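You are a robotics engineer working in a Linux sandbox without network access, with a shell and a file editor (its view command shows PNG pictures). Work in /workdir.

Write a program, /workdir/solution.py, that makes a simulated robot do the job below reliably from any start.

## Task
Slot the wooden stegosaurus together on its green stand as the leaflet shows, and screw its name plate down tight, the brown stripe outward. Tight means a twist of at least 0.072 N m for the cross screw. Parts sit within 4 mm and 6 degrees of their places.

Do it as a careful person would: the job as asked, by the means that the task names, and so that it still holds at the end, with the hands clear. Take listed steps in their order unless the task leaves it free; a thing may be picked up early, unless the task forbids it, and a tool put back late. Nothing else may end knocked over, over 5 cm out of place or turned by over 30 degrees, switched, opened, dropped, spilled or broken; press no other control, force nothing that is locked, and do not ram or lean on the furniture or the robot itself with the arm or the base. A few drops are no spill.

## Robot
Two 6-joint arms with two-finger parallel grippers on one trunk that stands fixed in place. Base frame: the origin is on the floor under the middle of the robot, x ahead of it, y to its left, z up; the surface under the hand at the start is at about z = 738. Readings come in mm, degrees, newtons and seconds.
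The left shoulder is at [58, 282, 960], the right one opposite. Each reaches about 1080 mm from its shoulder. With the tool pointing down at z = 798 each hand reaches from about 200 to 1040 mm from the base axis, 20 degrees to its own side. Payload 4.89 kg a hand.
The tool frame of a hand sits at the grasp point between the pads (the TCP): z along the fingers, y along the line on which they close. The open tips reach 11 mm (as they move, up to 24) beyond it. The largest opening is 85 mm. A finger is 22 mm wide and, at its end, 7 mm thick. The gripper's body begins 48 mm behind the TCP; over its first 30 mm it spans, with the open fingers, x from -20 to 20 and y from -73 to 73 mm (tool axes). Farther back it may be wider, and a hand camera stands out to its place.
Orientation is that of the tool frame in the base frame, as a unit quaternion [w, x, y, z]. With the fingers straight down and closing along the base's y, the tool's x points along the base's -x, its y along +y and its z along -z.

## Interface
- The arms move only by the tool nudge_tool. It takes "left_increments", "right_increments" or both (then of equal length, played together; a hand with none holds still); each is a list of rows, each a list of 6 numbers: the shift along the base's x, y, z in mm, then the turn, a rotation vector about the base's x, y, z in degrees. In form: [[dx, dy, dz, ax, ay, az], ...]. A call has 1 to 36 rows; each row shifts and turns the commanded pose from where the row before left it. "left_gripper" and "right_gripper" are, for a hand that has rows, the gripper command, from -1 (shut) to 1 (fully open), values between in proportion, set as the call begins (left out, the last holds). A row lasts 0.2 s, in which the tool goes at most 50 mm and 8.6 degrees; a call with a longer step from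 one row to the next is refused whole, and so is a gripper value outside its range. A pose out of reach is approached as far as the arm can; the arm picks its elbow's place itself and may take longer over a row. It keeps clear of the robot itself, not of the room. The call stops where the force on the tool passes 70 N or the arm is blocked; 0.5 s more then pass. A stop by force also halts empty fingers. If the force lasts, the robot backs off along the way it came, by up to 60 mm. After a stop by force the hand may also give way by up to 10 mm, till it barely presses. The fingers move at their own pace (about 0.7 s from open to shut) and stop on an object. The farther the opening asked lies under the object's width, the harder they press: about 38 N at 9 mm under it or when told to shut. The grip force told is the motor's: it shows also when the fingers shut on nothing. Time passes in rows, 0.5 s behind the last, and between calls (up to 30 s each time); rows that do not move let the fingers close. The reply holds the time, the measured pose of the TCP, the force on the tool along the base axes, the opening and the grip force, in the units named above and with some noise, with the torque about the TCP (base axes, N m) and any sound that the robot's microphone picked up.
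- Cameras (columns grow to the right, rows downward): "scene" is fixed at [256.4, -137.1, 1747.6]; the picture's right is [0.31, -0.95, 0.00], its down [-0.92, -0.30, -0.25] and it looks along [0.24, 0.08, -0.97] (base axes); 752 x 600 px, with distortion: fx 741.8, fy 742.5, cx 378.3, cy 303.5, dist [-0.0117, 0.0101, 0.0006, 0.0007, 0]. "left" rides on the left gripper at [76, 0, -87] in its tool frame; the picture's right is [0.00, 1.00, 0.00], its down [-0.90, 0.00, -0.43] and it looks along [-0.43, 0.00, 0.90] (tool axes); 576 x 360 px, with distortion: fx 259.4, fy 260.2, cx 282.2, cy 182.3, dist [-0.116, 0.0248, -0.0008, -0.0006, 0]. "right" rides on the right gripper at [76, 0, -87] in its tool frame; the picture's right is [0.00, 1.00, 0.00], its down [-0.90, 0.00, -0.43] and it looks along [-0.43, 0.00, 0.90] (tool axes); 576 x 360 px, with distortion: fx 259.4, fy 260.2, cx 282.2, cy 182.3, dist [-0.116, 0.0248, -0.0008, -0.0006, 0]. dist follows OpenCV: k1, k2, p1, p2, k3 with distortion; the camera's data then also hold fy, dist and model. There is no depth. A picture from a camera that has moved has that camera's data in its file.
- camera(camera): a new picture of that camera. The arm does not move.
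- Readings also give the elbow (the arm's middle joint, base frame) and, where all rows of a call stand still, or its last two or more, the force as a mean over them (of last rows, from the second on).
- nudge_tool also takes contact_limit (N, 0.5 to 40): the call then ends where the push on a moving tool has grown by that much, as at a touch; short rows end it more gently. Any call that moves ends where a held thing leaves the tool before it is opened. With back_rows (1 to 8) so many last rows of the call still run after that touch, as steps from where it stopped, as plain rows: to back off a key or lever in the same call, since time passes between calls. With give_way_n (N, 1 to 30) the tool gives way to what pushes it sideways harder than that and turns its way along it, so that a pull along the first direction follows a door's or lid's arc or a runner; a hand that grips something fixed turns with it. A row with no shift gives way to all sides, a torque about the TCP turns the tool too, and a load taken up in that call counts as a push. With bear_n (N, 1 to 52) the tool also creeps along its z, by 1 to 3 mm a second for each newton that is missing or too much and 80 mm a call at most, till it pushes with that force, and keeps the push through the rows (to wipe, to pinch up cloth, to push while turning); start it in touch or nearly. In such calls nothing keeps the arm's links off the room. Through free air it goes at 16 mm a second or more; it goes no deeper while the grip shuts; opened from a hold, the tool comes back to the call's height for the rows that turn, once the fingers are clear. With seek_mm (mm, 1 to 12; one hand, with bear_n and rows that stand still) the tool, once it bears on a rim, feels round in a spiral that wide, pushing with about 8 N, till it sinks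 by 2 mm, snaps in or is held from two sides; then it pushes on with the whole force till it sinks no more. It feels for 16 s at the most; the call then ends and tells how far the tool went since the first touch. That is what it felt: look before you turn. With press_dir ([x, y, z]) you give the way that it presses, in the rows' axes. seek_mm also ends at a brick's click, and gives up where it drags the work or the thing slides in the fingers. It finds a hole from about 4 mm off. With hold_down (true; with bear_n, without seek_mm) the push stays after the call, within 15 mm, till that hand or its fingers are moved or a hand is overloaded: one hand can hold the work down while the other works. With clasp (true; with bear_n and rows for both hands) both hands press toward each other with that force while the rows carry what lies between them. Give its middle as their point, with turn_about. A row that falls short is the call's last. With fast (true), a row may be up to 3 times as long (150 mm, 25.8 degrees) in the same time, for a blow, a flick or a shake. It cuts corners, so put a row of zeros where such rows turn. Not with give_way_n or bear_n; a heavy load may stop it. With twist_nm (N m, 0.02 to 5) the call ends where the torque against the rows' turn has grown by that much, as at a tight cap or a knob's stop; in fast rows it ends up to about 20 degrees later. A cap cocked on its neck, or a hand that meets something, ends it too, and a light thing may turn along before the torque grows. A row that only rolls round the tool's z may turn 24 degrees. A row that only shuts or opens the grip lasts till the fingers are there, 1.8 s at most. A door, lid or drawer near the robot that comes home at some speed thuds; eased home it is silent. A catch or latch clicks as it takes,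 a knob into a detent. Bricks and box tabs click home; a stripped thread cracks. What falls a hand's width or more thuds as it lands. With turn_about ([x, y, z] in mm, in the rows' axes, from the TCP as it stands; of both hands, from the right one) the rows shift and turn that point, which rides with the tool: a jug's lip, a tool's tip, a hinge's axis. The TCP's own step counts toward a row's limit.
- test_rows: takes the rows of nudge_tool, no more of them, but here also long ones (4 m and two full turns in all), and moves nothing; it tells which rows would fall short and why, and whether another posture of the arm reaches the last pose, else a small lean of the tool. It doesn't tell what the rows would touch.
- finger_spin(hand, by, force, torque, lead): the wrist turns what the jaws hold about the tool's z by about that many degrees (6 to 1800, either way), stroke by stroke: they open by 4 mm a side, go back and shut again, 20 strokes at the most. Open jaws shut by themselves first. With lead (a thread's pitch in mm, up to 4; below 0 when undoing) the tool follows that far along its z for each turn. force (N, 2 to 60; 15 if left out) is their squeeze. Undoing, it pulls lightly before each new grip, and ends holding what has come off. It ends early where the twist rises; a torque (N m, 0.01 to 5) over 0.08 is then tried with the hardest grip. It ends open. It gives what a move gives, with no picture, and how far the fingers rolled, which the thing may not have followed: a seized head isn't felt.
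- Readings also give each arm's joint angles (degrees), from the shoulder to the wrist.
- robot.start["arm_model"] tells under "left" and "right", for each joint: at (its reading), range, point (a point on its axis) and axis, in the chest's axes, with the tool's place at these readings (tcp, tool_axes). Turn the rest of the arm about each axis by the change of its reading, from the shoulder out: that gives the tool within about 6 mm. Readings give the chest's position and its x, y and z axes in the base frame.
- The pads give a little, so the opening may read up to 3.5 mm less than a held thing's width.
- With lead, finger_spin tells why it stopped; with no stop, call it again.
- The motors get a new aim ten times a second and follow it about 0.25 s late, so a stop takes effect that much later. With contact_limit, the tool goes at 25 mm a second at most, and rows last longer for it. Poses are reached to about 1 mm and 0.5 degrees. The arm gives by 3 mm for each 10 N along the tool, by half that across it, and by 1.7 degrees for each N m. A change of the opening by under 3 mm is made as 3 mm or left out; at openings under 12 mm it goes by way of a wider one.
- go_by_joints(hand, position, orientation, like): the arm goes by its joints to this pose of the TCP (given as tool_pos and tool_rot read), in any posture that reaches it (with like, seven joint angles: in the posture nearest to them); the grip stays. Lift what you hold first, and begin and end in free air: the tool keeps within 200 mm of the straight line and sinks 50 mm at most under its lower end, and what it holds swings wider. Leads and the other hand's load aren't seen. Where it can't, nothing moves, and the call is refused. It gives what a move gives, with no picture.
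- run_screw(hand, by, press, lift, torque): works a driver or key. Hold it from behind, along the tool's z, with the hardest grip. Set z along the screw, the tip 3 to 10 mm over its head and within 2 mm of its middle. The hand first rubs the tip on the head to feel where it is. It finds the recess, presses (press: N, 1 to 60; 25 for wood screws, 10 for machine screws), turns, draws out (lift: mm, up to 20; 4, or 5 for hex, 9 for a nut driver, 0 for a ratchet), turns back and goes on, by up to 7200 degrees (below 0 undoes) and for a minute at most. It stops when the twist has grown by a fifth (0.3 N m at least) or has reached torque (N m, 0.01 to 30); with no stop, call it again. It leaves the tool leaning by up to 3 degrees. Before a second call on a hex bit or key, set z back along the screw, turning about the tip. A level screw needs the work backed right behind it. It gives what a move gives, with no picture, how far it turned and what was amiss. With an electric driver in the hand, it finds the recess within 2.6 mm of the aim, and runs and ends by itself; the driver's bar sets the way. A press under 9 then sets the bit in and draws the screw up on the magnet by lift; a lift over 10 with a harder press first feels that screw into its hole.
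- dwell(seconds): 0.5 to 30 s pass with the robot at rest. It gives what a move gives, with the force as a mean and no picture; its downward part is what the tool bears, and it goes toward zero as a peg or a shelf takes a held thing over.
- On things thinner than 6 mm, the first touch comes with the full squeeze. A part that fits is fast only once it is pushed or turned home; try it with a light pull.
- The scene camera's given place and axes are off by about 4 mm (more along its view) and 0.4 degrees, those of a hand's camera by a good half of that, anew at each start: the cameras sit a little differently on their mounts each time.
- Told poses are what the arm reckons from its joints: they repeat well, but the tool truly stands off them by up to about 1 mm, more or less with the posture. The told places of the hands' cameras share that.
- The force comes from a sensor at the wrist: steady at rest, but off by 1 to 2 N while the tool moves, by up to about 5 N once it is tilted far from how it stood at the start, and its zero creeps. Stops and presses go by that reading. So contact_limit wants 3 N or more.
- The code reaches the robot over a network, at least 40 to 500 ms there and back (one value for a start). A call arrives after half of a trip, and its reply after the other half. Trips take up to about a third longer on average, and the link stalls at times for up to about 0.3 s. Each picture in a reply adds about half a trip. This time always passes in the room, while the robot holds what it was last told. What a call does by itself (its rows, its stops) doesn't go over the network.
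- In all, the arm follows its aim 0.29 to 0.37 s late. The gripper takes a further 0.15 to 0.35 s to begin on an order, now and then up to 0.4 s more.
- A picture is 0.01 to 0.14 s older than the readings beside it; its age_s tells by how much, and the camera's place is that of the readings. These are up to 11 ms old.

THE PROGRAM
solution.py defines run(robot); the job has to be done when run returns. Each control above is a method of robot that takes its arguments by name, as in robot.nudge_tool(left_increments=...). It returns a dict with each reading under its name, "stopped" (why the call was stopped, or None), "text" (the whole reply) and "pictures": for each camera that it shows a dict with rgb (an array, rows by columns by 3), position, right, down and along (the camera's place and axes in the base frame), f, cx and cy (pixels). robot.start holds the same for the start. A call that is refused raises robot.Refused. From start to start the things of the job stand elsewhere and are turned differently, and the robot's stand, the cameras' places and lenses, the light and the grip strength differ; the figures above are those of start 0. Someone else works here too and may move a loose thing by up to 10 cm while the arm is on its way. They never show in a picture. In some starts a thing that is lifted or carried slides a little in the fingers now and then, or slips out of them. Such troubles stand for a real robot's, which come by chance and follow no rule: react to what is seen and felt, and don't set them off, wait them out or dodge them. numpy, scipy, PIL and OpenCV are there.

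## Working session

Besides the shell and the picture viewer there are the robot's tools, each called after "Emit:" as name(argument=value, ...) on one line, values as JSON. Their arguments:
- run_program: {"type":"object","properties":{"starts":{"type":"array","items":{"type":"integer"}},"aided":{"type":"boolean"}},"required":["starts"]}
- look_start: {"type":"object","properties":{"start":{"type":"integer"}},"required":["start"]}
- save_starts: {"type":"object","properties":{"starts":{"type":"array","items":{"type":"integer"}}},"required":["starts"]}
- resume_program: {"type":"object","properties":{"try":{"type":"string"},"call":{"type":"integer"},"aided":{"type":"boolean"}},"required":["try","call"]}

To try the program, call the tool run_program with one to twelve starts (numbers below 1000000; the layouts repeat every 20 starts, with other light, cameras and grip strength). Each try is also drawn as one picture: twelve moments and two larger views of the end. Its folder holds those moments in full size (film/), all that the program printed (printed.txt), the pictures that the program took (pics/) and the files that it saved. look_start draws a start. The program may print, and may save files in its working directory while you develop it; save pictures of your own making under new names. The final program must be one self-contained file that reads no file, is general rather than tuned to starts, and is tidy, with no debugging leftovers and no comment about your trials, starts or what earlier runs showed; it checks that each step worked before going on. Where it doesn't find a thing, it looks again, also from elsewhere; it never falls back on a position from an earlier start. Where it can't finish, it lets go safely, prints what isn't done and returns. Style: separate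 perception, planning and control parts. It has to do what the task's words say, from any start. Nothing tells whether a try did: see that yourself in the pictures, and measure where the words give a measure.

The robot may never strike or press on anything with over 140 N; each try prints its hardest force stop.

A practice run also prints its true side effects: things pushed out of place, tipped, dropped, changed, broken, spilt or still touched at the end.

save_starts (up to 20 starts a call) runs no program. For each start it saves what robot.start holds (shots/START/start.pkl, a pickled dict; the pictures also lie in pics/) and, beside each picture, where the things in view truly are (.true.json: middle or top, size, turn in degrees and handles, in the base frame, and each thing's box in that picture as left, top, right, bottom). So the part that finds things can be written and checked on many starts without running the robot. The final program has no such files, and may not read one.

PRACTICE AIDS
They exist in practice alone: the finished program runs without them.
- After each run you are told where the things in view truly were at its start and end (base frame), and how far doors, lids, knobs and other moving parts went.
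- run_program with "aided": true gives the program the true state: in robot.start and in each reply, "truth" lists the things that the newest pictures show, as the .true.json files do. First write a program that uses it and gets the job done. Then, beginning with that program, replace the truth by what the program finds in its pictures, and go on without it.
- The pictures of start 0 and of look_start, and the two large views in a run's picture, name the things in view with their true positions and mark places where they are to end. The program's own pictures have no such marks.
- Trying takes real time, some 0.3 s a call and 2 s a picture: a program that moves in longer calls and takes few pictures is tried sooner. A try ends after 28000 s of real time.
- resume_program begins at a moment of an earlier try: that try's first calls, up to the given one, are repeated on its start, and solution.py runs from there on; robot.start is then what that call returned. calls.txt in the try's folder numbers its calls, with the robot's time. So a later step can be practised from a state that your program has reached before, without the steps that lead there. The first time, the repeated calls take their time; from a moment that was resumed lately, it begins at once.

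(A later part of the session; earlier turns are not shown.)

```bash
cd /workdir/w && cat src/45_chain.py src/46_room.py
```

```text
# ======================================================================================
# Planning: reach, free space, viewpoints and grips
# ======================================================================================
class Chain:
    """The joints of one arm, kept in the posture that it starts in."""

    def __init__(self, model, chest):
        self.used = [i for i, axis in enumerate(model["axis"]) if norm(axis) > 0.5]
        self.rest = np.array(model["at"], float)[self.used]
        self.limits = np.array(model["range"], float)[self.used] + [5, -5]
        self.limits[2, 1], self.limits[4] = 152, (25, 150)
        self.points = apply(chest, np.array(model["point"])[self.used])
        self.axes = unit(np.array(model["axis"])[self.used]) @ chest[:3, :3].T
        self.rest_tool = chest @ frame(model["tcp"], model["tool_axes"][2], model["tool_axes"][1])

    def forward(self, joints):
        """The tool's pose, and a point on and the direction of each joint's axis."""
        motion, points, axes = np.eye(4), [], []
        for point, axis, angle in zip(self.points, self.axes, joints - self.rest):
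            points.append(apply(motion, point))
            axes.append(motion[:3, :3] @ axis)
            step = turn(*axis * angle)
            step[:3, 3] = point - step[:3, :3] @ point
            motion = motion @ step
        return motion @ self.rest_tool, np.array(points), np.array(axes)

    def solve(self, pose, strict=True):
        """Joint angles for a tool pose, or None where the arm can't take it."""
        joints = self.rest.copy()
        for _ in range(40):
            tool, points, axes = self.forward(joints)
            miss = np.r_[(pose[:3, 3] - tool[:3, 3]) / 300, np.cross(tool[:3, 2], pose[:3, 2])]
            if norm(miss) < 1e-4:
                break
            swing = axes[:5] - np.outer(axes[:5] @ tool[:3, 2], tool[:3, 2])
            slope = np.c_[np.cross(axes[:5], tool[:3, 3] - points[:5]) / 300, swing].T
            step = np.linalg.solve(slope.T @ slope + 1e-4 * np.eye(5), slope.T @ miss)
            joints[:5] += np.degrees(step) * min(1.0, 0.5 / np.abs(step).max())
        roll = np.arctan2(np.cross(tool[:3, 0], pose[:3, 0]) @ axes[5], tool[:3, 0] @ pose[:3, 0])
        joints[5] = (joints[5] + np.degrees(roll) + 180) % 360 - 180
        within = np.all(joints >= self.limits[:, 0]) and np.all(joints <= self.limits[:, 1])
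        return joints if not strict or (within and norm(miss) < 1e-3) else None

    def way(self, start, end, step, swing):
        """Poses on the straight line from start to end, rolling the way round that the wrist can."""
        distance, angle = gap(start, end)
        first, last = self.solve(start, False), self.solve(end, False)
        if angle < 25 and abs(first[5] - last[5]) < 120:
            count = int(max(1, np.ceil(distance / step), np.ceil(angle / swing)))
            return [blend(start, end, (i + 1) / count) for i in range(count)]
        errors = [inverse(self.forward(joints)[0]) @ pose for joints, pose in ((first, start), (last, end))]
        count = int(max(np.ceil(distance / step), np.ceil(angle / swing), 1))
        while True:
            poses = []
            for share in np.linspace(0, 1, count + 1):
                pose = self.forward(first + share * (last - first))[0] @ blend(*errors, share)
                pose[:3, 3] = start[:3, 3] + share * (end[:3, 3] - start[:3, 3])
                poses.append(pose)
            widest = max(gap(a, b)[1] for a, b in zip(poses, poses[1:]))
            if widest <= swing:
                return poses[1:]
            count = int(np.ceil(count * widest / swing))



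class Hand:
    """The state of an arm: its gripper, its camera, its load and the pose that it is bound for.

    Hold is the load's pose in the tool frame as last seen, and gripped the one that it had when it was taken or last slid.
    """

    LINK_RADIUS = 58.0

    def __init__(self, side, start):
        self.side, self.outward = side, 1 if side == "left" else -1
        chest = frame(start["chest position"], start["chest axes"][2], start["chest axes"][1])
        self.chain = Chain(start["arm_model"][side], chest)
        self.load = self.hold = self.gripped = self.bound = None
        self.read(start)
        self.lens = start["pictures"][side]
        self.mount, self.correction = inverse(self.pose) @ camera_pose(self.lens), np.eye(4)

    def read(self, reply):
        self.pose = shift(*reply[f"{self.side}_tool_pos"])
        self.pose[:3, :3] = Rotation.from_quat(np.roll(reply[f"{self.side}_tool_rot"], -1)).as_matrix()
        self.width = float(reply[f"{self.side}_width"])
        self.opening = float(np.clip(round(self.width), 0, FULL_OPENING))
        self.force = np.array(reply[f"{self.side}_contact_force"], float)
        self.torque = np.array(reply[f"{self.side}_torque"], float)
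        if self.load:
            self.load.pose = self.pose @ self.hold

    def limbs(self, joints):
        """Points along the middle of the upper arm, of the forearm and of the wrist."""
        corners = self.chain.forward(joints)[1]
        upper_arm = [corners[0], corners[1], corners[2] + corners[1] - corners[0], corners[2]]
        return [np.vstack([np.linspace(a, b, int(norm(b - a) / 40) + 2) for a, b in zip(line, line[1:])])
                for line in (upper_arm, corners[2:4], corners[3:])]

    def balls(self, pose):
        """The arm as an obstacle: rows of x, y, z and radius."""
        limbs = np.vstack(self.limbs(self.chain.solve(pose, strict=False)))
        return np.vstack([as_balls(apply(pose, hand_skin(self.opening)), 8), as_balls(limbs, self.LINK_RADIUS + 15)])

    def screens(self, other, pose=None):
        """The blocks of both hands that may stand in the view of this one's camera."""
        pose = self.pose if pose is None else pose
        own = [(block.moved(pose), 0.4 if i < 2 else 2.0) for i, block in enumerate(hand_blocks(self.opening)[:-3])]
        return own + [(block.moved(other.pose), 0.8 if i < 2 else 2.5) for i, block in enumerate(hand_blocks(other.opening))]


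def as_balls(points, radius):
    return np.c_[points, np.full(len(points), radius)]


class World:
    """All that is known: the height of the table, the bodies by name, and the two hands."""

    def __init__(self, hands):
        self.hands, self.table, self.bodies = hands, USUAL_TABLE, {}
        self.bench = shift(600, 0, USUAL_TABLE)
        self.fence = as_balls(np.linspace((0, 0, 700), (0, 0, 1300), 20), 60)

    def fence_off(self):
        """Marks the workplaces to either side as taken: by low things in front and by tall ones at the back."""
        stand, leaflet = self.bodies["stand"], self.bodies.get("leaflet")
        yaws = [bearing(body.pose[:3, 0]) % 180 - 90 for body in (stand, leaflet) if body]
        self.bench = shift(*stand.middle[:2], self.table) @ turn(z=np.mean(yaws))
        grid = itertools.product(range(-160, 480, 40), range(460, 800, 40), range(0, 300, 40), (1, -1))
        points = [(x, side * y, z) for x, y, z, side in grid if z < 1.4 * (x - 150) or (z == 0 and y > 500)]
        self.fence = np.vstack([self.fence, as_balls(apply(self.bench, points), 30)])

    def parking(self, hand):
        return pointing_down([430, hand.outward * 480, self.table + 340])

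    def other(self, hand):
        return self.hands[hand is self.hands[0]]

    def besides(self, *bodies):
        return [body for body in self.bodies.values() if body not in bodies]

    def group(self, body):
        """The body, followed by all that it bears."""
        return [body] + [rider for other in self.bodies.values() if other.base is body for rider in self.group(other)]

    def move(self, body, pose):
        motion = pose @ inverse(body.pose)
        for member in self.group(body):
            moved = motion @ member.pose
            member.pose = frame(moved[:3, 3], moved[:3, 2], moved[:3, 1])

    def enter(self, body):
        """Takes note of a body that was found and of what it sits in; what it bore is taken to have moved with it."""
        known = self.bodies.setdefault(body.name, body)
        self.move(known, body.pose)
        known.base, known.lost = None, False
        holder, seat = self.bodies.get(HOLDERS.get(body.name)), SEATS.get(body.name)
        if holder and known.pose[2, 2] > 0.99 and holder.shape.box.moved(holder.pose).distance([known.pose[:3, 3]])[0] < 0:
            known.base = holder
        elif seat and seat.is_ready(self) and seat.has_entered(self, known):
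            known.base = self.bodies[seat.base]
        return known


class Room:
    """The free space of one hand: among the bodies and the other arm, which is taken to be parked if the hand is alone."""

    MARGIN = 14.0

    def __init__(self, world, hand, without=(), alone=False):
        self.world, self.hand = world, hand
        bodies = world.besides(hand.load, *without)
        balls = [as_balls(body.cloud, 12 if body.name == "leaflet" else 0) for body in bodies]
        other = world.other(hand)
        poses = [world.parking(other)] if alone else [other.pose, other.bound]
        self.balls = np.vstack([world.fence, *balls, *[other.balls(pose) for pose in poses if pose is not None]])

    def clearance(self, pose, opening=None, loaded=True):
        """The least distance from the arm and its load to anything else; far below zero out of reach."""
        hand = self.hand
        joints = hand.chain.solve(pose)
        if joints is None:
            return -1000.0
        opening = hand.opening if opening is None else opening
        upper_arm, forearm, wrist = hand.limbs(joints)
        skin, links = apply(pose, hand_skin(opening)), np.vstack([forearm, wrist])
        least = min(skin[:, 2].min(), links[:, 2].min() - hand.LINK_RADIUS) - self.world.table
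        least = min(least, min(cdist(skin, upper_arm).min(), cdist(wrist, upper_arm).min() - hand.LINK_RADIUS) - 85)
        high = self.balls[self.balls[:, 2] + self.balls[:, 3] > links[:, 2].min() - 2 * hand.LINK_RADIUS]
        if len(high):
            least = min(least, (cdist(links, high[:, :3]) - high[:, 3]).min() - hand.LINK_RADIUS)
        points = apply(inverse(pose), self.balls[:, :3])
        for block in hand_blocks(opening):
            near = norm(points - block.middle) - self.balls[:, 3] < block.radius + 2 * self.MARGIN
            if near.any():
                least = min(least, (block.distance(points[near]) - self.balls[near, 3]).min())
        if hand.load and loaded:
            shape, points = hand.load.shape, apply(inverse(hand.hold), points)
            near = shape.box.distance(points) - self.balls[:, 3] < 2 * self.MARGIN
            least = (cdist(shape.cloud, points[near]) - self.balls[near, 3]).min(initial=least)
            least = min(least, apply(pose @ hand.hold, shape.cloud)[:, 2].min() - self.world.table)
        return float(min(least, 2 * self.MARGIN))

    def is_free(self, start, end, margin):
        return all(self.clearance(pose) >= margin for pose in self.hand.chain.way(start, end, 22, 12))

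    def _above(self, pose, height):
        """The pose at that height, drawn in or pushed out as far as the arm's reach demands."""
        inward = unit((self.hand.chain.points[0] - pose[:3, 3]) * (1, 1, 0))
        for distance in (0, 15, 30, -30, 60, -60, 100, 150):
            higher = shift(*(distance * inward + (height - pose[2, 3]) * UP)) @ pose
            if self.hand.chain.solve(higher) is not None:
                return higher
        return pose

    def route(self, goal):
        """The corners of a free way to the goal, as low as may be, or None."""
        start = self.hand.pose
        leave, arrive = (min(self.clearance(pose) - 1.5, self.MARGIN / 2) for pose in (start, goal))
        if arrive < -3:
            return None
        short = gap(start, goal)[0] < 60
        if self.is_free(start, goal, min(leave, arrive) if short else self.MARGIN):
            return [goal]
        lowest = max(start[2, 3], goal[2, 3])
        for height in np.arange(lowest, max(lowest + 1, self.world.table + 430), 30):
            up, over = self._above(start, height), self._above(goal, height)
            if self.is_free(up, over, self.MARGIN) and self.is_free(start, up, leave) and self.is_free(over, goal, arrive):
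                return [up, over, goal]
        return None

    def _outlooks(self, target, eye, yaws):
        """Tool poses that have the target in view from this eye, each with a cost."""
        mount = self.hand.mount
        for yaw, across, down in itertools.product(yaws, (0, -0.45, 0.45), (-0.15, -0.38)):
            upright = pointing_down([0, 0, 0], yaw)
            ray, wanted = (upright @ mount)[:3, :3] @ unit([across, down, 1]), unit(target - eye)
            lean = angle_between(ray, wanted)
            if lean < 50:
                pose = turn(*unit(np.cross(ray, wanted)) * lean) @ upright
                pose = shift(*(eye - (pose @ mount)[:3, 3])) @ pose
                yield lean / 30 + 1.5 * abs(across) - down + gap(pose, self.hand.pose)[1] / 120, pose

    def viewpoint(self, points, stations, subject=None, share=0.7, yaws=range(-180, 180, 30)):
        """A free pose from which the hand's camera sees that share of the points, else the most, else None.

        A station is the camera's bearing, elevation and distance from the points; earlier ones are preferred.
        """
        target, hand = (points.min(0) + points.max(0)) / 2, self.hand
        options = []
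        for rank, (azimuth, elevation, distance) in enumerate(stations):
            eye = target + distance * (np.cos(np.radians(elevation)) * heading(azimuth) + np.sin(np.radians(elevation)) * UP)
            outlooks = sorted(self._outlooks(target, eye, yaws), key=lambda option: option[0])[:14]
            options += [(cost + 0.4 * rank, pose) for cost, pose in outlooks]
        best, most = None, 0.0 if share else -1.0
        for _, pose in sorted(options, key=lambda option: option[0]):
            if self.clearance(pose) < self.MARGIN + 2:
                continue
            camera = Camera(hand.lens, pose @ hand.mount, hand.screens(self.world.other(hand), pose))
            seen = camera.shows(points, self.world.besides(subject)).mean()
            if seen > most + 0.05 and self.route(pose):
                best, most = pose, seen
                if seen >= share:
                    break
        return best
```

```bash
cd /workdir/w && cat src/47_plan.py src/50_control.py
```

```text
class Grip:
    """A way to hold a part: the tool's pose in the part's frame.

    A low one has the tips on what the part lies on; in a rough one the part turns as it likes.
    """

    def __init__(self, tool, width, cost=0.0, low=False, rough=False):
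        self.tool, self.width, self.cost, self.low, self.rough = tool, width, cost, low, rough
        self.opening = float(round(width + (10 if width == SCREW_HEAD else 13)))

    def holds_at(self, width):
        return width > 1.5 and abs(width - self.width) < (9 if self.rough else 4)


def pinches(spot, approach, closing, width, cost=0.0, rolls=(0,), beyond=8.0, low=False):
    """Grips whose tips reach so far beyond a spot, rolled about it, with the camera on either side."""
    closing, grips = np.array(closing, float), []
    for roll, side in itertools.product(sorted({*rolls, *np.negative(rolls)}), (1, -1)):
        way = turn(*closing * roll)[:3, :3] @ approach
        tool = frame(spot + way * (beyond - finger_reach(width)), way, side * closing)
        grips.append(Grip(tool, width, cost + abs(roll) / 15, low))
    return grips


@functools.cache
def grips_of(name):
    x, y, _ = np.eye(3)
    shape, rolls, grips = shape_of(name), (0, 12, 24, 36, 46), []
    top = shape.box.high[2]
    if name == "backbone":
        for along in (14, -16, 46, -46, 80):
            spot = (along, 0, np.interp(along, list(BACK_LINE), list(BACK_LINE.values())) - 15)
            grips += pinches(spot, -UP, y, BOARD, abs(along - 14) / 25, rolls)
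        for side, (along, height, width) in itertools.product((y, -y), ((16, 56.6, 45.5), (60, 53, 41))):
            grips += pinches((along, 0, height), side, UP, width, 2 + along / 50, beyond=1.8, low=True)
    elif name in RACKED:
        if name == "tail spikes":
            spots = [(0, side * across, height) for across, height in ((16, 33), (19, 38), (21, 41)) for side in (1, -1)]
        else:
            spots = [(0, 0, top - depth) for depth in ((14,) if name.endswith("legs") else (13, 10, 7))]
        for spot in spots:
            grips += pinches(spot, -UP, x, BOARD, (spot[2] - spots[0][2]) / 6, rolls)
        width = 2 * shape.points[shape.points[:, 2] < 9, 1].max()
        for side in (x, -x):
            grips += pinches((0, 0, 4), side, y, width, 2, beyond=1.8, low=True)
    elif name == "head":
        for way in (-UP, UP, x, -x):
            grips += pinches((4, 0, 13), way, y, 22, 0, rolls[:4])
        for way in (-UP, y, -y):
            grips += pinches((0, 0, 8), way, x, 46, 3, rolls[:3], beyond=4)
    elif name == "name plate":
        for way, along in itertools.product((-UP, UP), (0, 30, -30)):
            grips += pinches((along, 0, PLATE_HEIGHT / 2), way, y, 22, abs(along) / 10, beyond=1.2)
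            grips += pinches((along, 0, PLATE_HEIGHT / 2) - 6.5 * way, way, y, 22, 3 + abs(along) / 10, (45,), beyond=0)
    elif name == "screwdriver":
        for closing, width in ((x, 32.5), (y, 34.3)):
            grips += pinches((0, 0, 70), -UP, closing, width)
            for way in (np.cross(closing, UP), np.cross(UP, closing)):
                grips += pinches((0, 0, 44), way, closing, 26.5, 3, beyond=7)
    else:
        lying = inverse(lying_screw([0, 0, 0], 0))
        for yaw in (0, 180):
            grips.append(Grip(lying @ pointing_down([11.5, 0, finger_reach(4) - 2.5], yaw), 4.0, yaw / 120, low=True))
        for yaw, (offset, roll) in itertools.product(range(0, 360, 30), ((0, 0), (6, 0), (-6, 0), (-5, 22), (5, -22))):
            tool = pointing_down([-3, 0, 0], yaw, roll) @ shift(offset, 0, (0.3 if roll else 2.5) - finger_reach(12))
            grips.append(Grip(lying @ tool, 12.0, 2 + abs(heading(yaw)[1]) + abs(offset) / 6 + abs(roll) / 20, True, True))
        grips += pinches((0, 0, SCREW_LENGTH - 2), turn(y=-4)[:3, :3] @ -UP, turn(y=-4)[:3, 0], SCREW_HEAD, beyond=2.3)
    return sorted(grips, key=lambda grip: grip.cost)


@dataclasses.dataclass
class Seat:
    """Where a part belongs: on which body, and at what pose on it, which it may take with any of the turns.

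    The part meets its fit depth above that pose, and has to come straight down from rise above it, past its mates.
    Once there it has some play along and about its axes, at the height of its joint.
    """

    base: str
    pose: np.ndarray
    depth: float
    rise: float
    play: tuple
    joint: float = 0.0
    turns: tuple = (0, 180)
    mates: tuple = ()

    def goals(self, world):
        return [world.bodies[self.base].pose @ self.pose @ turn(z=yaw) for yaw in self.turns]

    def nearest(self, world, part):
        goal = min(self.goals(world), key=lambda pose: gap(pose, part.pose)[1])
        return frame(goal[:3, 3], goal[:3, 2], part.pose[:3, 1]) if self.turns == ANY_WAY else goal

    def is_ready(self, world):
        base = world.bodies.get(self.base)
        return bool(base) and (base.name not in SEATS or base.root.name == "stand")

    def has_entered(self, world, part):
        miss = inverse(self.nearest(world, part)) @ part.pose
        x, y, z = apply(miss, self.joint * UP) - self.joint * UP
        return np.hypot(x, y) < 5 and -7 < z < self.depth + 1 and miss[2, 2] > 0.98 and miss[0, 0] > 0.98

    def height(self, world, part):
        """How far the part stands above its place, at the worse of its joints."""
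        joints = np.array([(x, 0, self.joint) for x in ((-SLOT_X, SLOT_X) if part.name == "backbone" else (0,))])
        return float((apply(inverse(self.nearest(world, part)) @ part.pose, joints) - joints)[:, 2].max())


def screw_seat(along):
    """A screw's seat is where it comes to its thread."""
    depth = SHANK_LENGTH - THREAD_DEPTH
    return Seat("stand", shift(along, HOLE_Y, PLATE_HEIGHT - depth), depth, 24, (0.4, 0.4, 2, 2, 2, 0), 3, ANY_WAY, ("name plate",))


def leg_seat(along):
    return Seat("stand", shift(along, SLOT_Y, -SLOT_DEPTH), SLOT_DEPTH, SLOT_DEPTH + 16, (0.3, 0.4, 0.6, 0.3, 1.5, 0.3), 6)


def rib_seat(name, along):
    points = SHAPES[name].points
    joint = points[np.abs(points[:, 1]) < 2, 2].min()
    pose = shift(along, 0, BACK_LINE[along] - NOTCH_DEPTH - joint)
    return Seat("backbone", pose, NOTCH_DEPTH, joint + 26, (1, 1, 1, 2, 2, 2.5), joint, mates=("backbone",))


ANY_WAY, TOW = tuple(range(0, 360, 45)), 40.0
SEATS = {
    "name plate": Seat("stand", shift(0, HOLE_Y), 0, 20, (1, 1, 0.2, 0, 0, 1), turns=(0,)),
    "screw 1": screw_seat(-HOLE_X),
    "screw 2": screw_seat(HOLE_X),
    "screwdriver": Seat("fittings stand", shift(DRIVER_X, 0, DRIVER_FLOOR), 32, 48, (1, 1, 1, 2, 2, 10), 15, ANY_WAY),
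    "short legs": leg_seat(-SLOT_X),
    "tall legs": leg_seat(SLOT_X),
    "backbone": Seat("stand", shift(0, SLOT_Y, 32.4), NOTCH_DEPTH, 40, (1.6, 0.4, 0.7, 1.5, 0.4, 0.3), 36, (0,),
                     ("short legs", "tall legs")),
    "red rib": rib_seat("red rib", -32),
    "orange rib": rib_seat("orange rib", 0),
    "yellow rib": rib_seat("yellow rib", 32),
    "blue rib": rib_seat("blue rib", 96),
    "tail spikes": rib_seat("tail spikes", 128),
    "head": Seat("backbone", shift(NECK_X - SOCKET_X, 0, NECK_TOP - SOCKET_DEPTH), SOCKET_DEPTH, SOCKET_DEPTH + 16,
                 (1, 1, 1, 2, 2, 2), 6, (0,), ("backbone",)),
}

# A push on these parts levers the backbone off the legs, unless one of those ribs is held down.
COUNTERWEIGHTS = {"blue rib": ("red rib",), "tail spikes": ("orange rib", "red rib"), "head": ("yellow rib", "orange rib")}


def access_cost(room, grip, pose, rise):
    """What it costs to have the open hand at a grip on a part at this pose, and to go straight up from there."""
    tool = pose @ grip.tool
    if tool[2, 2] > -0.66 or (grip.low and tool[2, 2] > -0.9):
        return np.inf
    corners = apply(tool, [(side * FINGER_WIDTH / 2, 0, finger_reach(grip.width)) for side in (1, -1)])
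    if corners[:, 2].min() < room.world.table - 1.5:
        return np.inf
    least = np.inf
    for height in (2, rise / 3, rise):
        least = min(least, room.clearance(raised(tool, height), grip.opening, loaded=False))
        if least < 0.8:
            return np.inf
    joints = room.hand.chain.solve(raised(tool, rise))
    return 0.4 * max(0.0, 6 - least) + abs(joints[5]) / 200 + ramp(joints[2], 70, 0) + ramp(abs(joints[5]), 140, 170)


class Stage:
    """One hand's share in carrying a part: with this grip, it takes the part to that pose."""

    def __init__(self, hand, grip, pose):
        self.hand, self.grip, self.pose = hand, grip, pose


class Carry:
    """Plans how a part gets from where it is to one of some goals: in one hand, or from hand to hand."""

    LIFT, STAND_OFF = 40.0, 40.0

    def __init__(self, world, part, goals, rise):
        self.world, self.part, self.goals, self.rise = world, part, goals, rise
        self.rooms = {hand: Room(world, hand, without=[part], alone=True) for hand in world.hands}
        self.options = [(hand, grip) for grip in grips_of(part.name) for hand in world.hands]
        held = [(hand, Grip(inverse(hand.hold), hand.width)) for hand in world.hands if hand.load is part]
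        self.firsts = held or self.options
        self.taking, self.putting = functools.cache(self._taking), functools.cache(self._putting)

    def _taking(self, hand, grip):
        return 0.0 if hand.load is self.part else access_cost(self.rooms[hand], grip, self.part.pose, self.LIFT)

    def _putting(self, hand, grip):
        costs = [access_cost(self.rooms[hand], grip, goal, self.rise) for goal in self.goals]
        goal = self.goals[int(np.argmin(costs))]
        crosses = hand.outward * (goal[1, 3] - self.world.bodies["stand"].pose[1, 3]) < 0
        return min(costs) + 4 * (crosses and self.part.name in COUNTERWEIGHTS), goal

    def plan(self):
        return self.direct() or self.passed_on()

    def direct(self):
        best, least = None, np.inf
        for hand, grip in self.firsts:
            if grip.cost < least and grip.cost + self.taking(hand, grip) < least:
                cost, goal = self.putting(hand, grip)
                cost += grip.cost + self.taking(hand, grip)
                best, least = ([Stage(hand, grip, goal)], cost) if cost < least else (best, least)
        return best

    def passed_on(self):
        takers = [(hand, grip) for hand, grip in self.firsts if not grip.rough and self.taking(hand, grip) < np.inf]
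        pairs = [(a[1].cost + b[1].cost + self.taking(*a) + self.putting(*b)[0], *a, *b)
                 for a in takers for b in self.options if a[0] is not b[0] and self.putting(*b)[0] < np.inf]
        for _, giver, first, taker, second in sorted(pairs, key=lambda pair: pair[0])[:60]:
            meeting = self._meeting(giver, first, taker, second) if self._fit_together(first, second) else None
            if meeting is not None:
                return [Stage(giver, first, meeting), Stage(taker, second, self.putting(taker, second)[1])]
        return None

    @staticmethod
    def _fit_together(first, second):
        """Whether both hands can be on the part at once."""
        if not 60 < angle_between(first.tool[:3, 2], second.tool[:3, 2]) < 140:
            return False
        skin = np.vstack([block.skin(5) for block in hand_blocks(first.opening)])
        points = apply(inverse(second.tool) @ first.tool, skin)
        return all(block.distance(points).min() > 1.5 for block in hand_blocks(second.opening))

    def _meeting(self, giver, first, taker, second):
        """A pose of the part, low over the table if it may be, at which both hands lean in to it from their sides."""
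        a, b = first.tool[:3, 2], second.tool[:3, 2]
        in_part = frame((first.tool[:3, 3] + second.tool[:3, 3]) / 2, a + b, giver.outward * (b - a))
        x, y, _ = self.world.bodies["stand"].middle
        for back, height, share, pitch in itertools.product((0, 100, 220), (130, 190, 260), (0.7, 0), (0, 25)):
            pose = pointing_down([max(x - back, 430), share * y, self.world.table + height], 0, pitch) @ inverse(in_part)
            tools = {giver: pose @ first.tool, taker: pose @ second.tool}
            if all(self.rooms[hand].clearance(tools[hand] @ shift(z=-off), grip.opening, loaded=False) > Room.MARGIN + 6
                   for hand, grip in ((giver, first), (taker, second)) for off in (0, self.STAND_OFF)):
                links = [np.vstack(hand.limbs(hand.chain.solve(tool))) for hand, tool in tools.items()]
                cloud = apply(pose, self.part.shape.cloud[::5])
                free = min(cdist(cloud, self.rooms[giver].balls[:, :3]).min(), cloud[:, 2].min() - self.world.table)
                if cdist(*links).min() > 2 * Hand.LINK_RADIUS + 40 and free > 35:
                    return pose
        return None


def free_spots(world, part, room_needed):
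    """Places on the table, amid the things that are known on it, with that much room round them; the handiest first."""
    others = [body for body in world.besides(part) if body.name != "leaflet"]
    hull = cv2.convexHull(np.float32(np.vstack([body.cloud for body in others])[:, :2]))
    clouds = np.vstack([body.cloud for body in world.besides(part)])
    spots = apply(world.bench, [(x, y, 0) for x in range(-300, 301, 20) for y in range(-400, 401, 20)])
    spots = spots[[cv2.pointPolygonTest(hull, (float(x), float(y)), True) > 10 for x, y, _ in spots]]
    room = cdist(spots[:, :2], clouds[:, :2]).min(1)
    costs = norm(spots[:, :2] - (520, 0)) - 3 * np.minimum(room, room_needed + 40)
    chosen = []
    for i in np.argsort(costs):
        if room[i] > room_needed and all(norm(spots[i] - other) > 60 for other in chosen):
            chosen.append(spots[i])
    return chosen


def stopover(world, part, goals, rise):
    """The stage that sets a part down, as it lies but for its yaw, where it can be taken on from; or None."""
    lying = shift(*-part.middle[:2], -part.cloud[:, 2].min()) @ part.pose
    goals_between = []
    for spot in free_spots(world, part, part.shape.radius + 15)[:5]:
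        poses = [shift(*spot) @ turn(z=yaw) @ lying for yaw in (0, 90, -90, 180)]
        goals_between += [pose for pose in poses if Carry(world, Body(part.name, part.shape, pose), goals, rise).plan()]
        plan = goals_between and Carry(world, part, goals_between, Carry.LIFT).direct()
        if plan:
            return plan[0]
    return None


def towing(world, holder):
    """The stage that draws the backbone's rest a little nearer by one of its posts, or None."""
    x = np.eye(3)[0]
    grips = [grip for along, height in ((SLOT_X, 56), (-SLOT_X, 39)) for across in (9, -9)
             for grip in pinches((along, across, height), -UP, x, 12, rolls=(30, 46), beyond=3)]
    best, least = None, np.inf
    for hand in world.hands:
        room = Room(world, hand, without=[holder], alone=True)
        goal = shift(*TOW * unit((hand.chain.points[0] - holder.middle) * (1, 1, 0))) @ holder.pose
        for grip in grips:
            cost = grip.cost + access_cost(room, grip, holder.pose, 10) + access_cost(room, grip, goal, 10)
            best, least = (Stage(hand, grip, goal), cost) if cost < least else (best, least)
    return best


def pressing_pose(room, part):
    """A free pose of the shut hand, a little over what is topmost on the part's upright axis; or None."""
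    cloud = apply(inverse(part.pose), np.vstack([body.cloud for body in room.world.group(part.root)]))
    spot = apply(part.pose, UP * (cloud[norm(cloud[:, :2]) < 8, 2].max() + 14))
    away = bearing(spot - room.world.other(room.hand).pose[:3, 3])
    for lean, swing in ((0, 0), (12, 0), (24, 0), (24, 50), (24, -50)):
        tilt = turn(*lean * heading(away + swing + 90))
        poses = [shift(*spot) @ tilt @ pointing_down([0, 0, 0], yaw) @ shift(z=-finger_reach(0)) for yaw in range(0, 360, 30)]
        for pose in sorted(poses, key=lambda pose: gap(pose, room.hand.pose)[1]):
            if room.clearance(pose) > 6 and room.clearance(raised(pose, 25)) > Room.MARGIN + 4 and room.route(pose):
                return pose
    return None


# ======================================================================================
# Control: moving the arms
# ======================================================================================

class Trouble(Exception):
    """A step didn't work out."""


class Missing(Trouble):
    """A thing isn't where it was taken to be."""

    def __init__(self, body):
        super().__init__(f"the {body.name} isn't where it was")
        body.lost = True


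class Arm(Hand):
    """A hand that can be moved. Its aim is the commanded pose, which the measured one scatters about."""

    def __init__(self, side, robot):
        super().__init__(side, robot.start)
        self.robot, self.aim = robot, self.pose

    def call(self, control, **arguments):
        try:
            reply = getattr(self.robot, control)(**arguments)
        except self.robot.Refused as refusal:
            raise Trouble(f"{control} was refused: {refusal}") from refusal
        self.read(reply)
        self.aim, load = self.pose, self.load
        if load and (self.width < 1.5 or "left the tool" in (reply["stopped"] or "")):
            self.load = self.hold = self.bound = None
            raise Missing(load)
        return reply

    def play(self, rows, opening=None, **options):
        """Plays rows of increments, and tells why they were stopped, or None."""
        if opening is not None:
            options[f"{self.side}_gripper"] = float(np.clip(2 * opening / FULL_OPENING - 1, -1, 1))
        rows = np.array(rows, float).tolist()
        for first in range(0, len(rows), 36):
            stopped = self.call("nudge_tool", **{f"{self.side}_increments": rows[first:first + 36]}, **options)["stopped"]
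            if stopped:
                return stopped
        return None

    def follow(self, corners, step=42.0, **options):
        """Goes through these poses on straight lines, and tells why it was stopped, or None."""
        poses = [self.aim]
        for corner in corners:
            if len(poses) == 1 or max(gap(poses[-1], corner)) > 0.01:
                poses += self.chain.way(poses[-1], corner, step, 8.0)
        rows = [np.r_[b[:3, 3] - a[:3, 3], rotation_between(a, b)] for a, b in zip(poses, poses[1:])]
        stopped = self.play(rows + [np.zeros(6)] * (len(rows) > 1), **options)
        reached = min(poses, key=lambda pose: sum(gap(pose, self.pose))) if stopped else poses[-1]
        if is_near(reached, self.pose, 1.5, 0.8):
            self.aim = blend(reached, self.pose, 0.25)
        elif not stopped and norm(self.force) > 4:
            self.aim = reached
        return stopped

    def move(self, *corners, **options):
        """Goes through free air."""
        stopped = self.follow(corners, **options)
        if stopped or not is_near(self.pose, corners[-1], 8, 4):
            raise Trouble(f"the {self.side} arm didn't get there ({stopped or 'it fell short'})")

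    def set_fingers(self, opening):
        if abs(opening - self.width) > 1.5:
            aim = self.aim
            if not self.play([np.zeros(6)], opening):
                self.aim = aim

    def feel(self, goal, step=5.0, limit=4.0):
        """Goes gently toward the goal, and tells whether a touch ended that."""
        return bool(self.follow([goal], step, contact_limit=limit))

    def settle(self, goal, way=-UP):
        """Gets in line with the goal and comes to it along this way; tells whether a touch ended that."""
        left = (goal[:3, 3] - self.pose[:3, 3]) @ way
        return self.feel(shift(*(-0.7 * left * way)) @ goal) or self.feel(goal, 3.0)

    def grasp(self, part, grip):
        """Shuts the fingers, which square the part between them, and tells whether they hold it."""
        self.set_fingers(0)
        note("grasp", part.name, self.width, grip.width, self.force) #DEV
        if not grip.holds_at(self.width):
            return False
        miss = inverse(part.pose @ grip.tool) @ self.pose
        self.hold = inverse(grip.tool @ shift(miss[0, 3], 0, miss[2, 3]) @ turn(y=rotation_between(np.eye(4), miss)[1]))
        self.load, self.gripped, part.pose, part.base = part, self.hold, self.pose @ self.hold, None
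        return True

    def let_go(self):
        self.load = self.hold = self.bound = None
        self.set_fingers(self.width + 13)


class Rig:
    """Both arms in their world."""

    def __init__(self, robot):
        self.robot = robot
        self.arms = [Arm("left", robot), Arm("right", robot)]
        self.world = World(self.arms)

    def picture(self, arm):
        data = self.robot.camera(camera=arm.side)["pictures"][arm.side]
        return Picture(data, arm.correction, arm.screens(self.world.other(arm)))

    def free_arms(self):
        return [arm for arm in self.arms if not arm.load]

    def make_room(self, arm, place):
        """Parks the other arm if it is near a place where this one has to work."""
        other = self.world.other(arm)
        if other.outward * (other.pose[1, 3] - place[1]) < 330:
            self.park(other)

    def park(self, arm):
        """Takes the arm out of the other one's way."""
        goal = self.world.parking(arm)
        if gap(arm.pose, goal)[0] > 20:
            route = Room(self.world, arm).route(goal)
            if not route:
                raise Trouble(f"the {arm.side} arm has no way out")
            arm.move(*route)

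    def travel(self, arm, goal, **options):
        """Takes the arm to a pose by a free way; the other arm makes room if it has to."""
        route = Room(self.world, arm).route(goal)
        if not route:
            self.park(self.world.other(arm))
            route = Room(self.world, arm).route(goal)
        if not route:
            raise Trouble(f"the {arm.side} arm has no free way")
        arm.move(*route, **options)

    def look(self, arm, points, stations, **options):
        """A list with a picture of the points from one of the stations; empty where none can be had."""
        goal = Room(self.world, arm).viewpoint(np.atleast_2d(points), stations, **options)
        if goal is None:
            return []
        with contextlib.suppress(Trouble):
            self.travel(arm, goal)
        return [self.picture(arm)] if is_near(arm.pose, goal, 60, 15) else []

    def bear_on(self, arm, part, force):
        """Sets the shut fingers on top of a part, where they go on pushing; tells whether they got there."""
        arm.set_fingers(0)
        pose = pressing_pose(Room(self.world, arm), part)
        if pose is None:
            return False
        self.travel(arm, pose)
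        if arm.feel(raised(pose, -32), 1.2, 4.0):
            arm.play([np.zeros(6)] * 6, bear_n=force, press_dir=[0, 0, -1], hold_down=True)
        note("bear", part.name, arm.side, pose, arm.pose[:3, 3] - pose[:3, 3], arm.force) #DEV
        return True

    def back_off(self):
        """After a mishap, takes the hands up from what they are at."""
        for arm in self.arms:
            arm.bound = None
            with contextlib.suppress(Trouble):
                if not arm.load and 1.5 < arm.width < FULL_OPENING - 13:
                    arm.let_go()
                room = Room(self.world, arm)
                if room.clearance(arm.pose) < Room.MARGIN:
                    ways = [raised(arm.pose, 30), arm.pose @ shift(z=-30), raised(arm.pose, 15)]
                    arm.feel(next((pose for pose in ways if room.clearance(pose) > -3), ways[0]), 4.0, 15.0)
```

```bash
cd /workdir/w && cat src/55_lookout.py src/60_job.py
```

```text
class Lookout:
    """Takes the cameras about, and keeps the world up to date with what they see."""

    STOCK = ("leaflet", "backbone", "backbone rest", "orange rib", "yellow rib", "red rib", "blue rib", "tail spikes",
             *RACKS, "tall legs", "short legs", "screwdriver", "fittings stand", "name plate", "head")
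    OVERVIEW = [(180, 80, 440), (180, 70, 450), (180, 55, 450)]

    def __init__(self, rig):
        self.rig, self.world = rig, rig.world
        self.screw_places = []

    def survey(self):
        """Calibrates both cameras on the stand and finds the things around it."""
        pictures = []
        for arm in self.rig.arms:
            arm.move(raised(arm.pose, max(0.0, self.world.table + 340 - arm.pose[2, 3])), opening=FULL_OPENING)
        for arm in self.rig.arms:
            self.rig.park(self.world.other(arm))
            pictures += self._calibrate(arm) + self._sweep(arm)
        chart = Chart(pictures, self.middle, 480)
        for name in self.STOCK:
            body = find(name, chart, self.world)
            if body:
                self.world.enter(body)
        for body in self.world.besides():
            self.world.enter(body)
        self.world.fence_off()
        self.screw_places = self._glints(pictures, self.middle, 430, 3)

    def _glints(self, pictures, middle, span, views):
        places = glints(pictures, middle, min(span, 430), [body for body in self.world.besides() if not body.lost], 8, views)
        local = [apply(inverse(self.world.bench), place) for place in places]
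        return [place for place, (x, y, _) in zip(places, local) if abs(x) < 330 and abs(y) < 430]

    @property
    def middle(self):
        return np.r_[self.world.bodies["stand"].middle[:2], self.world.table + 3.3]

    def _stand_places(self, arm):
        level = self.world.table + STAND_HEIGHT
        if "stand" in self.world.bodies:
            yield self.world.bodies["stand"].pose[:3, 3]
        yield from green_patches([Picture(data) for data in self.rig.robot.start["pictures"].values()], level)[:3]
        for y in (0, 300, -300):
            yield from green_patches(self.rig.look(arm, [650, y, level], self.OVERVIEW), level)[:2]

    def _calibrate(self, arm):
        for place in self._stand_places(arm):
            _TAG[0] = "cal" #DEV
            pictures = self.rig.look(arm, place, self.OVERVIEW)
            stand = pictures and find_stand(pictures[0], place, self.world.table)
            if not stand:
                continue
            for yaw, elevation in ((-160, 88), (-90, 65), (0, 65), (45, 88), (90, 65)):
                stations = [(arm.outward * yaw + 180, elevation, 250), (180, 80, 250), (180, 65, 250)]
                pictures += self.rig.look(arm, stand.pose[:3, 3], stations, yaws=[arm.outward * yaw], subject=self.world.bodies.get("stand"))
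            if calibrate(stand, pictures, 6) is None:
                continue
            stand.pose[2, 3] = self._touch(arm, stand.pose[:3, 3])
            correction = calibrate(stand, pictures, 0)
            if correction is not None:
                arm.correction = correction
                self.world.table = self.world.enter(stand).pose[2, 3] - STAND_HEIGHT
                return pictures
        raise Trouble("the stand wasn't found")

    def _touch(self, arm, place):
        """The height at which the shut fingers meet a top at about this place."""
        contact = pointing_down(place + finger_reach(0) * UP, arm.outward * 90)
        self.rig.travel(arm, raised(contact, 120), opening=0)
        arm.move(raised(contact, 25))
        touched = arm.feel(raised(contact, 5)) or arm.feel(raised(contact, -6), 1.0)
        height = arm.pose[2, 3] - finger_reach(0)
        note("touch", height, place[2], touched, arm.force) #DEV
        arm.move(raised(contact, 120))
        arm.set_fingers(FULL_OPENING)
        return height if touched and abs(height - place[2]) < 5 else place[2]

    def _sweep(self, arm, swing=0):
        """Pictures of the arm's half of the table."""
        _TAG[0] = "sweep" #DEV
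        ahead = bearing(self.world.bodies["stand"].pose[:3, 0]) % 180 - 90
        yaw, pictures = ahead + arm.outward * swing, []
        for forward, sideways, elevation in ((-100, 90, 80), (-70, 290, 70), (110, 290, 65), (140, 90, 65)):
            place = self.middle + forward * heading(ahead) + arm.outward * sideways * heading(ahead + 90)
            stations = [(yaw + 180, elevation, 300), (yaw + 180, 88, 300), (180, 60, 330)]
            pictures += self.rig.look(arm, place + 30 * UP, stations, yaws=[yaw, yaw + 30, yaw - 30], share=0)
        return pictures

    def close_ups(self, points, distance, share=0.7):
        """Pictures of the points from several sides, by the nearer hand if it gets there."""
        _TAG[0] = "close" #DEV
        points = np.atleast_2d(points)
        for arm in sorted(self.rig.free_arms(), key=lambda arm: -arm.outward * points[0, 1]):
            self.rig.make_room(arm, points[0])
            pictures = []
            for azimuth in (180, 60, -60):
                stations = [(azimuth + swing, elevation, distance * scale) for scale in (1, 1.4)
                            for elevation in (65, 80, 50) for swing in (0, 35, -35)]
                pictures += self.rig.look(arm, points, stations, share=share)
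            if pictures:
                return pictures
        return []

    def _searches(self, place):
        """Ever wider sets of pictures, each with the middle and the span of what it covers."""
        if place is not None:
            place = np.r_[place[:2], self.middle[2]]
            yield self.close_ups(place + 60 * UP, 230), place, 220
        for swing in (0, -70, 70):
            pictures = []
            for arm in self.rig.free_arms():
                self.rig.park(self.world.other(arm))
                pictures += self.rig.look(arm, self.middle + 130 * UP, [(180 + swing, 80, 300)], share=0) + self._sweep(arm, swing)
            yield pictures, self.middle, 480

    def locate(self, name):
        """The body of that name, which is searched for unless its place is known."""
        known = self.world.bodies.get(name)
        if known and not known.lost:
            return known
        searches = self._searches(known.middle if known else None)
        body = self._search_screw(name, searches) if shape_of(name) is SHAPES["screw"] else self._search_part(name, searches)
        if not body:
            raise Trouble(f"the {name} wasn't found")
        return self.world.enter(body)

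    def _find_again(self, name, chart):
        """Finds a thing, and takes one that is alike at both ends not to have been turned round."""
        body, known = find(name, chart, self.world, fallen=name in SEATS), self.world.bodies.get(name)
        if body and known and name in ("stand", *RACKS) and gap(body.pose, known.pose)[1] > 90:
            body.pose = body.pose @ turn(z=180)
        return body

    def _search_part(self, name, searches):
        known = self.world.bodies.get(name)
        for pictures, middle, span in searches:
            if pictures:
                chart = Chart(pictures, middle, span)
                root = known and known.base and self._find_again(known.root.name, chart)
                if root:
                    self.world.enter(root)
                body = self._find_again(name, chart)
                note_truth(name) #DEV
                if body:
                    return body
        return None

    def _search_screw(self, name, searches):
        known = self.world.bodies.get(name)
        fresh = (place for pictures, middle, span in searches if pictures
                 for place in self._glints(pictures, middle, span, 2)[:4])
        noted = (self.screw_places.pop(0) for _ in range(len(self.screw_places) * (not known)))
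        for place in itertools.chain(noted, fresh):
            screw = find_screw(name, place, self.close_ups(place + circle(16, sides=6) @ np.eye(3)[:2], 150), self.world.besides(known))
            note_truth("cross") #DEV
            if screw:
                return screw
        return None

    def inspect(self, parts):
        """Fits parts that sit on the stand anew, from several sides; those that aren't there count as lost."""
        stand = self.locate("stand")
        points = np.vstack([part.cloud[::10] for part in parts])
        pictures = self.close_ups(points, max(200.0, 0.75 * norm(np.ptp(points, axis=0))), share=0.25)
        if not pictures:
            return
        fit_root(stand, pictures, [], self.world)
        if evidence(stand, pictures, self.world.besides()) < LIKELY:
            raise Missing(stand)
        for part in parts:
            fit_play(part, pictures, self.world)
            part.lost = evidence(part, pictures, self.world.besides()) < LIKELY
            note("inspected", part.name, evidence(part, pictures, self.world.besides()), inverse(SEATS[part.name].nearest(self.world, part)) @ part.pose) #DEV


# ======================================================================================
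# Control: handling the parts
# ======================================================================================

class Handler:
    """Takes things, passes them from hand to hand and sets them down."""

    def __init__(self, rig, lookout):
        self.rig, self.world, self.lookout = rig, rig.world, lookout
        self.towed = set()

    def fetch(self, part, goals, rise):
        """Gets the part into a hand that can take it to one of the goals, and gives that last stage."""
        plan = Carry(self.world, part, goals, rise).plan()
        if not plan:
            self.bring_nearer(part, goals, rise)
            plan = Carry(self.world, part, goals, rise).plan()
        if not plan:
            raise Trouble(f"no hand can take the {part.name} there")
        note("plan", part.name, *[x for s in plan for x in (s.hand.side, s.grip.tool, s.grip.cost)]) #DEV
        self.take(plan[0].hand, part, plan[0].grip)
        if len(plan) > 1:
            self.hand_over(*plan)
        return plan[-1]

    def bring_nearer(self, part, goals, rise):
        if any(arm.load is part for arm in self.rig.arms):
            self.unload()
            raise Missing(part)
        stage = stopover(self.world, part, goals, rise)
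        if stage:
            note("stopover", stage.hand.side, stage.grip.tool, stage.pose) #DEV
            self.take(stage.hand, part, stage.grip)
            self.set_down(stage.hand, stage.pose)
            self.lookout.locate(part.name)
        elif part.root.name == "backbone rest" and part.root not in self.towed:
            self.tow(part.root)

    def tow(self, holder):
        stage = towing(self.world, holder)
        if stage:
            self.seize(stage.hand, holder, stage.grip, 10)
            self.towed.add(holder)
            stage.hand.load = None
            start = stage.hand.pose
            stage.hand.feel(shift(*stage.pose[:3, 3] - holder.pose[:3, 3]) @ start, 3.0, 8.0)
            self.world.move(holder, stage.hand.pose @ inverse(start) @ holder.pose)
            stage.hand.let_go()
            stage.hand.move(raised(stage.hand.pose @ shift(z=-15), 15))

    def seize(self, arm, part, grip, hover=Carry.LIFT):
        _TAG[0] = "take " + part.name #DEV
        self.rig.make_room(arm, part.middle)
        arm.set_fingers(grip.opening)
        self.rig.travel(arm, raised(part.pose @ grip.tool, hover))
        before = part.pose #DEV
        score = refit(part, [self.rig.picture(arm)], self.world)
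        note("hover", part.name, score, part.pose, inverse(before) @ part.pose); note_truth(part.name) #DEV
        if score < LIKELY:
            raise Missing(part)
        tool = part.pose @ grip.tool
        if grip.low:
            advance = finger_reach(grip.width) - finger_reach(grip.opening)
            early = arm.settle(raised(tool, 3))
            arm.feel(raised(tool, -advance - 4), 1.0, 3.0)
            note("low", early, arm.pose[2, 3] - tool[2, 3], advance) #DEV
            arm.follow([raised(arm.pose, advance + 0.9)])
        else:
            early = arm.settle(tool)
        if early or not arm.grasp(part, grip):
            raise Missing(part)

    def take(self, arm, part, grip):
        if arm.load is not part:
            self.seize(arm, part, grip)
            arm.move(raised(arm.pose, 16), step=4.0)
            arm.move(raised(arm.pose, Carry.LIFT - 16), step=10.0)

    def hand_over(self, first, second):
        giver, taker, part = first.hand, second.hand, first.hand.load
        _TAG[0] = "pass " + part.name #DEV
        self.rig.travel(giver, first.pose @ inverse(giver.hold))
        taker.set_fingers(second.grip.opening)
        self.rig.travel(taker, part.pose @ second.grip.tool @ shift(z=-Carry.STAND_OFF))
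        sight_offer(giver, self.rig.picture(giver), self.rig.picture(taker), self.world)
        tool = part.pose @ second.grip.tool
        if taker.settle(tool, tool[:3, 2]) or not taker.grasp(part, second.grip):
            taker.set_fingers(second.grip.opening)
            taker.move(taker.pose @ shift(z=-Carry.STAND_OFF), step=10.0)
            raise Trouble(f"the {part.name} didn't pass to the {taker.side} hand")
        giver.let_go()
        giver.move(giver.pose @ shift(z=-Carry.STAND_OFF), step=10.0)
        self.rig.park(giver)

    def set_down(self, arm, pose):
        """Lowers the load till it touches the table at about this pose."""
        tool = pose @ inverse(arm.hold)
        self.rig.travel(arm, raised(tool, Carry.LIFT))
        if not arm.feel(raised(tool, 4)):
            arm.feel(raised(tool, -15), 1.0, 3.0)
        arm.load.lost = True
        arm.let_go()
        arm.move(raised(arm.pose, Carry.LIFT), step=10.0)

    def unload(self):
        """Lays what the hands hold on the bare table."""
        for arm in self.rig.arms:
            for spot in free_spots(self.world, arm.load, 25) if arm.load else ():
                part, room = arm.load, Room(self.world, arm, alone=True)
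                poses = [pointing_down(spot, yaw) @ arm.hold for yaw in range(-150, 151, 30)]
                poses = [raised(pose, spot[2] - apply(pose, part.shape.cloud)[:, 2].min()) for pose in poses]
                free = [pose for pose in poses if room.clearance(raised(pose, 10) @ inverse(arm.hold)) > 7]
                if free:
                    self.set_down(arm, free[0])
                    break

    def press_home(self, part):
        """Pushes on a part that stands too high in its seat."""
        _TAG[0] = "press " + part.name #DEV
        for arm in sorted(self.rig.free_arms(), key=lambda arm: -arm.outward * part.pose[1, 3]):
            self.rig.make_room(arm, part.middle)
            if self.rig.bear_on(arm, part, 7.0 if part.name in COUNTERWEIGHTS else 16.0):
                arm.move(raised(arm.pose, Carry.LIFT), step=10.0)
                return
```

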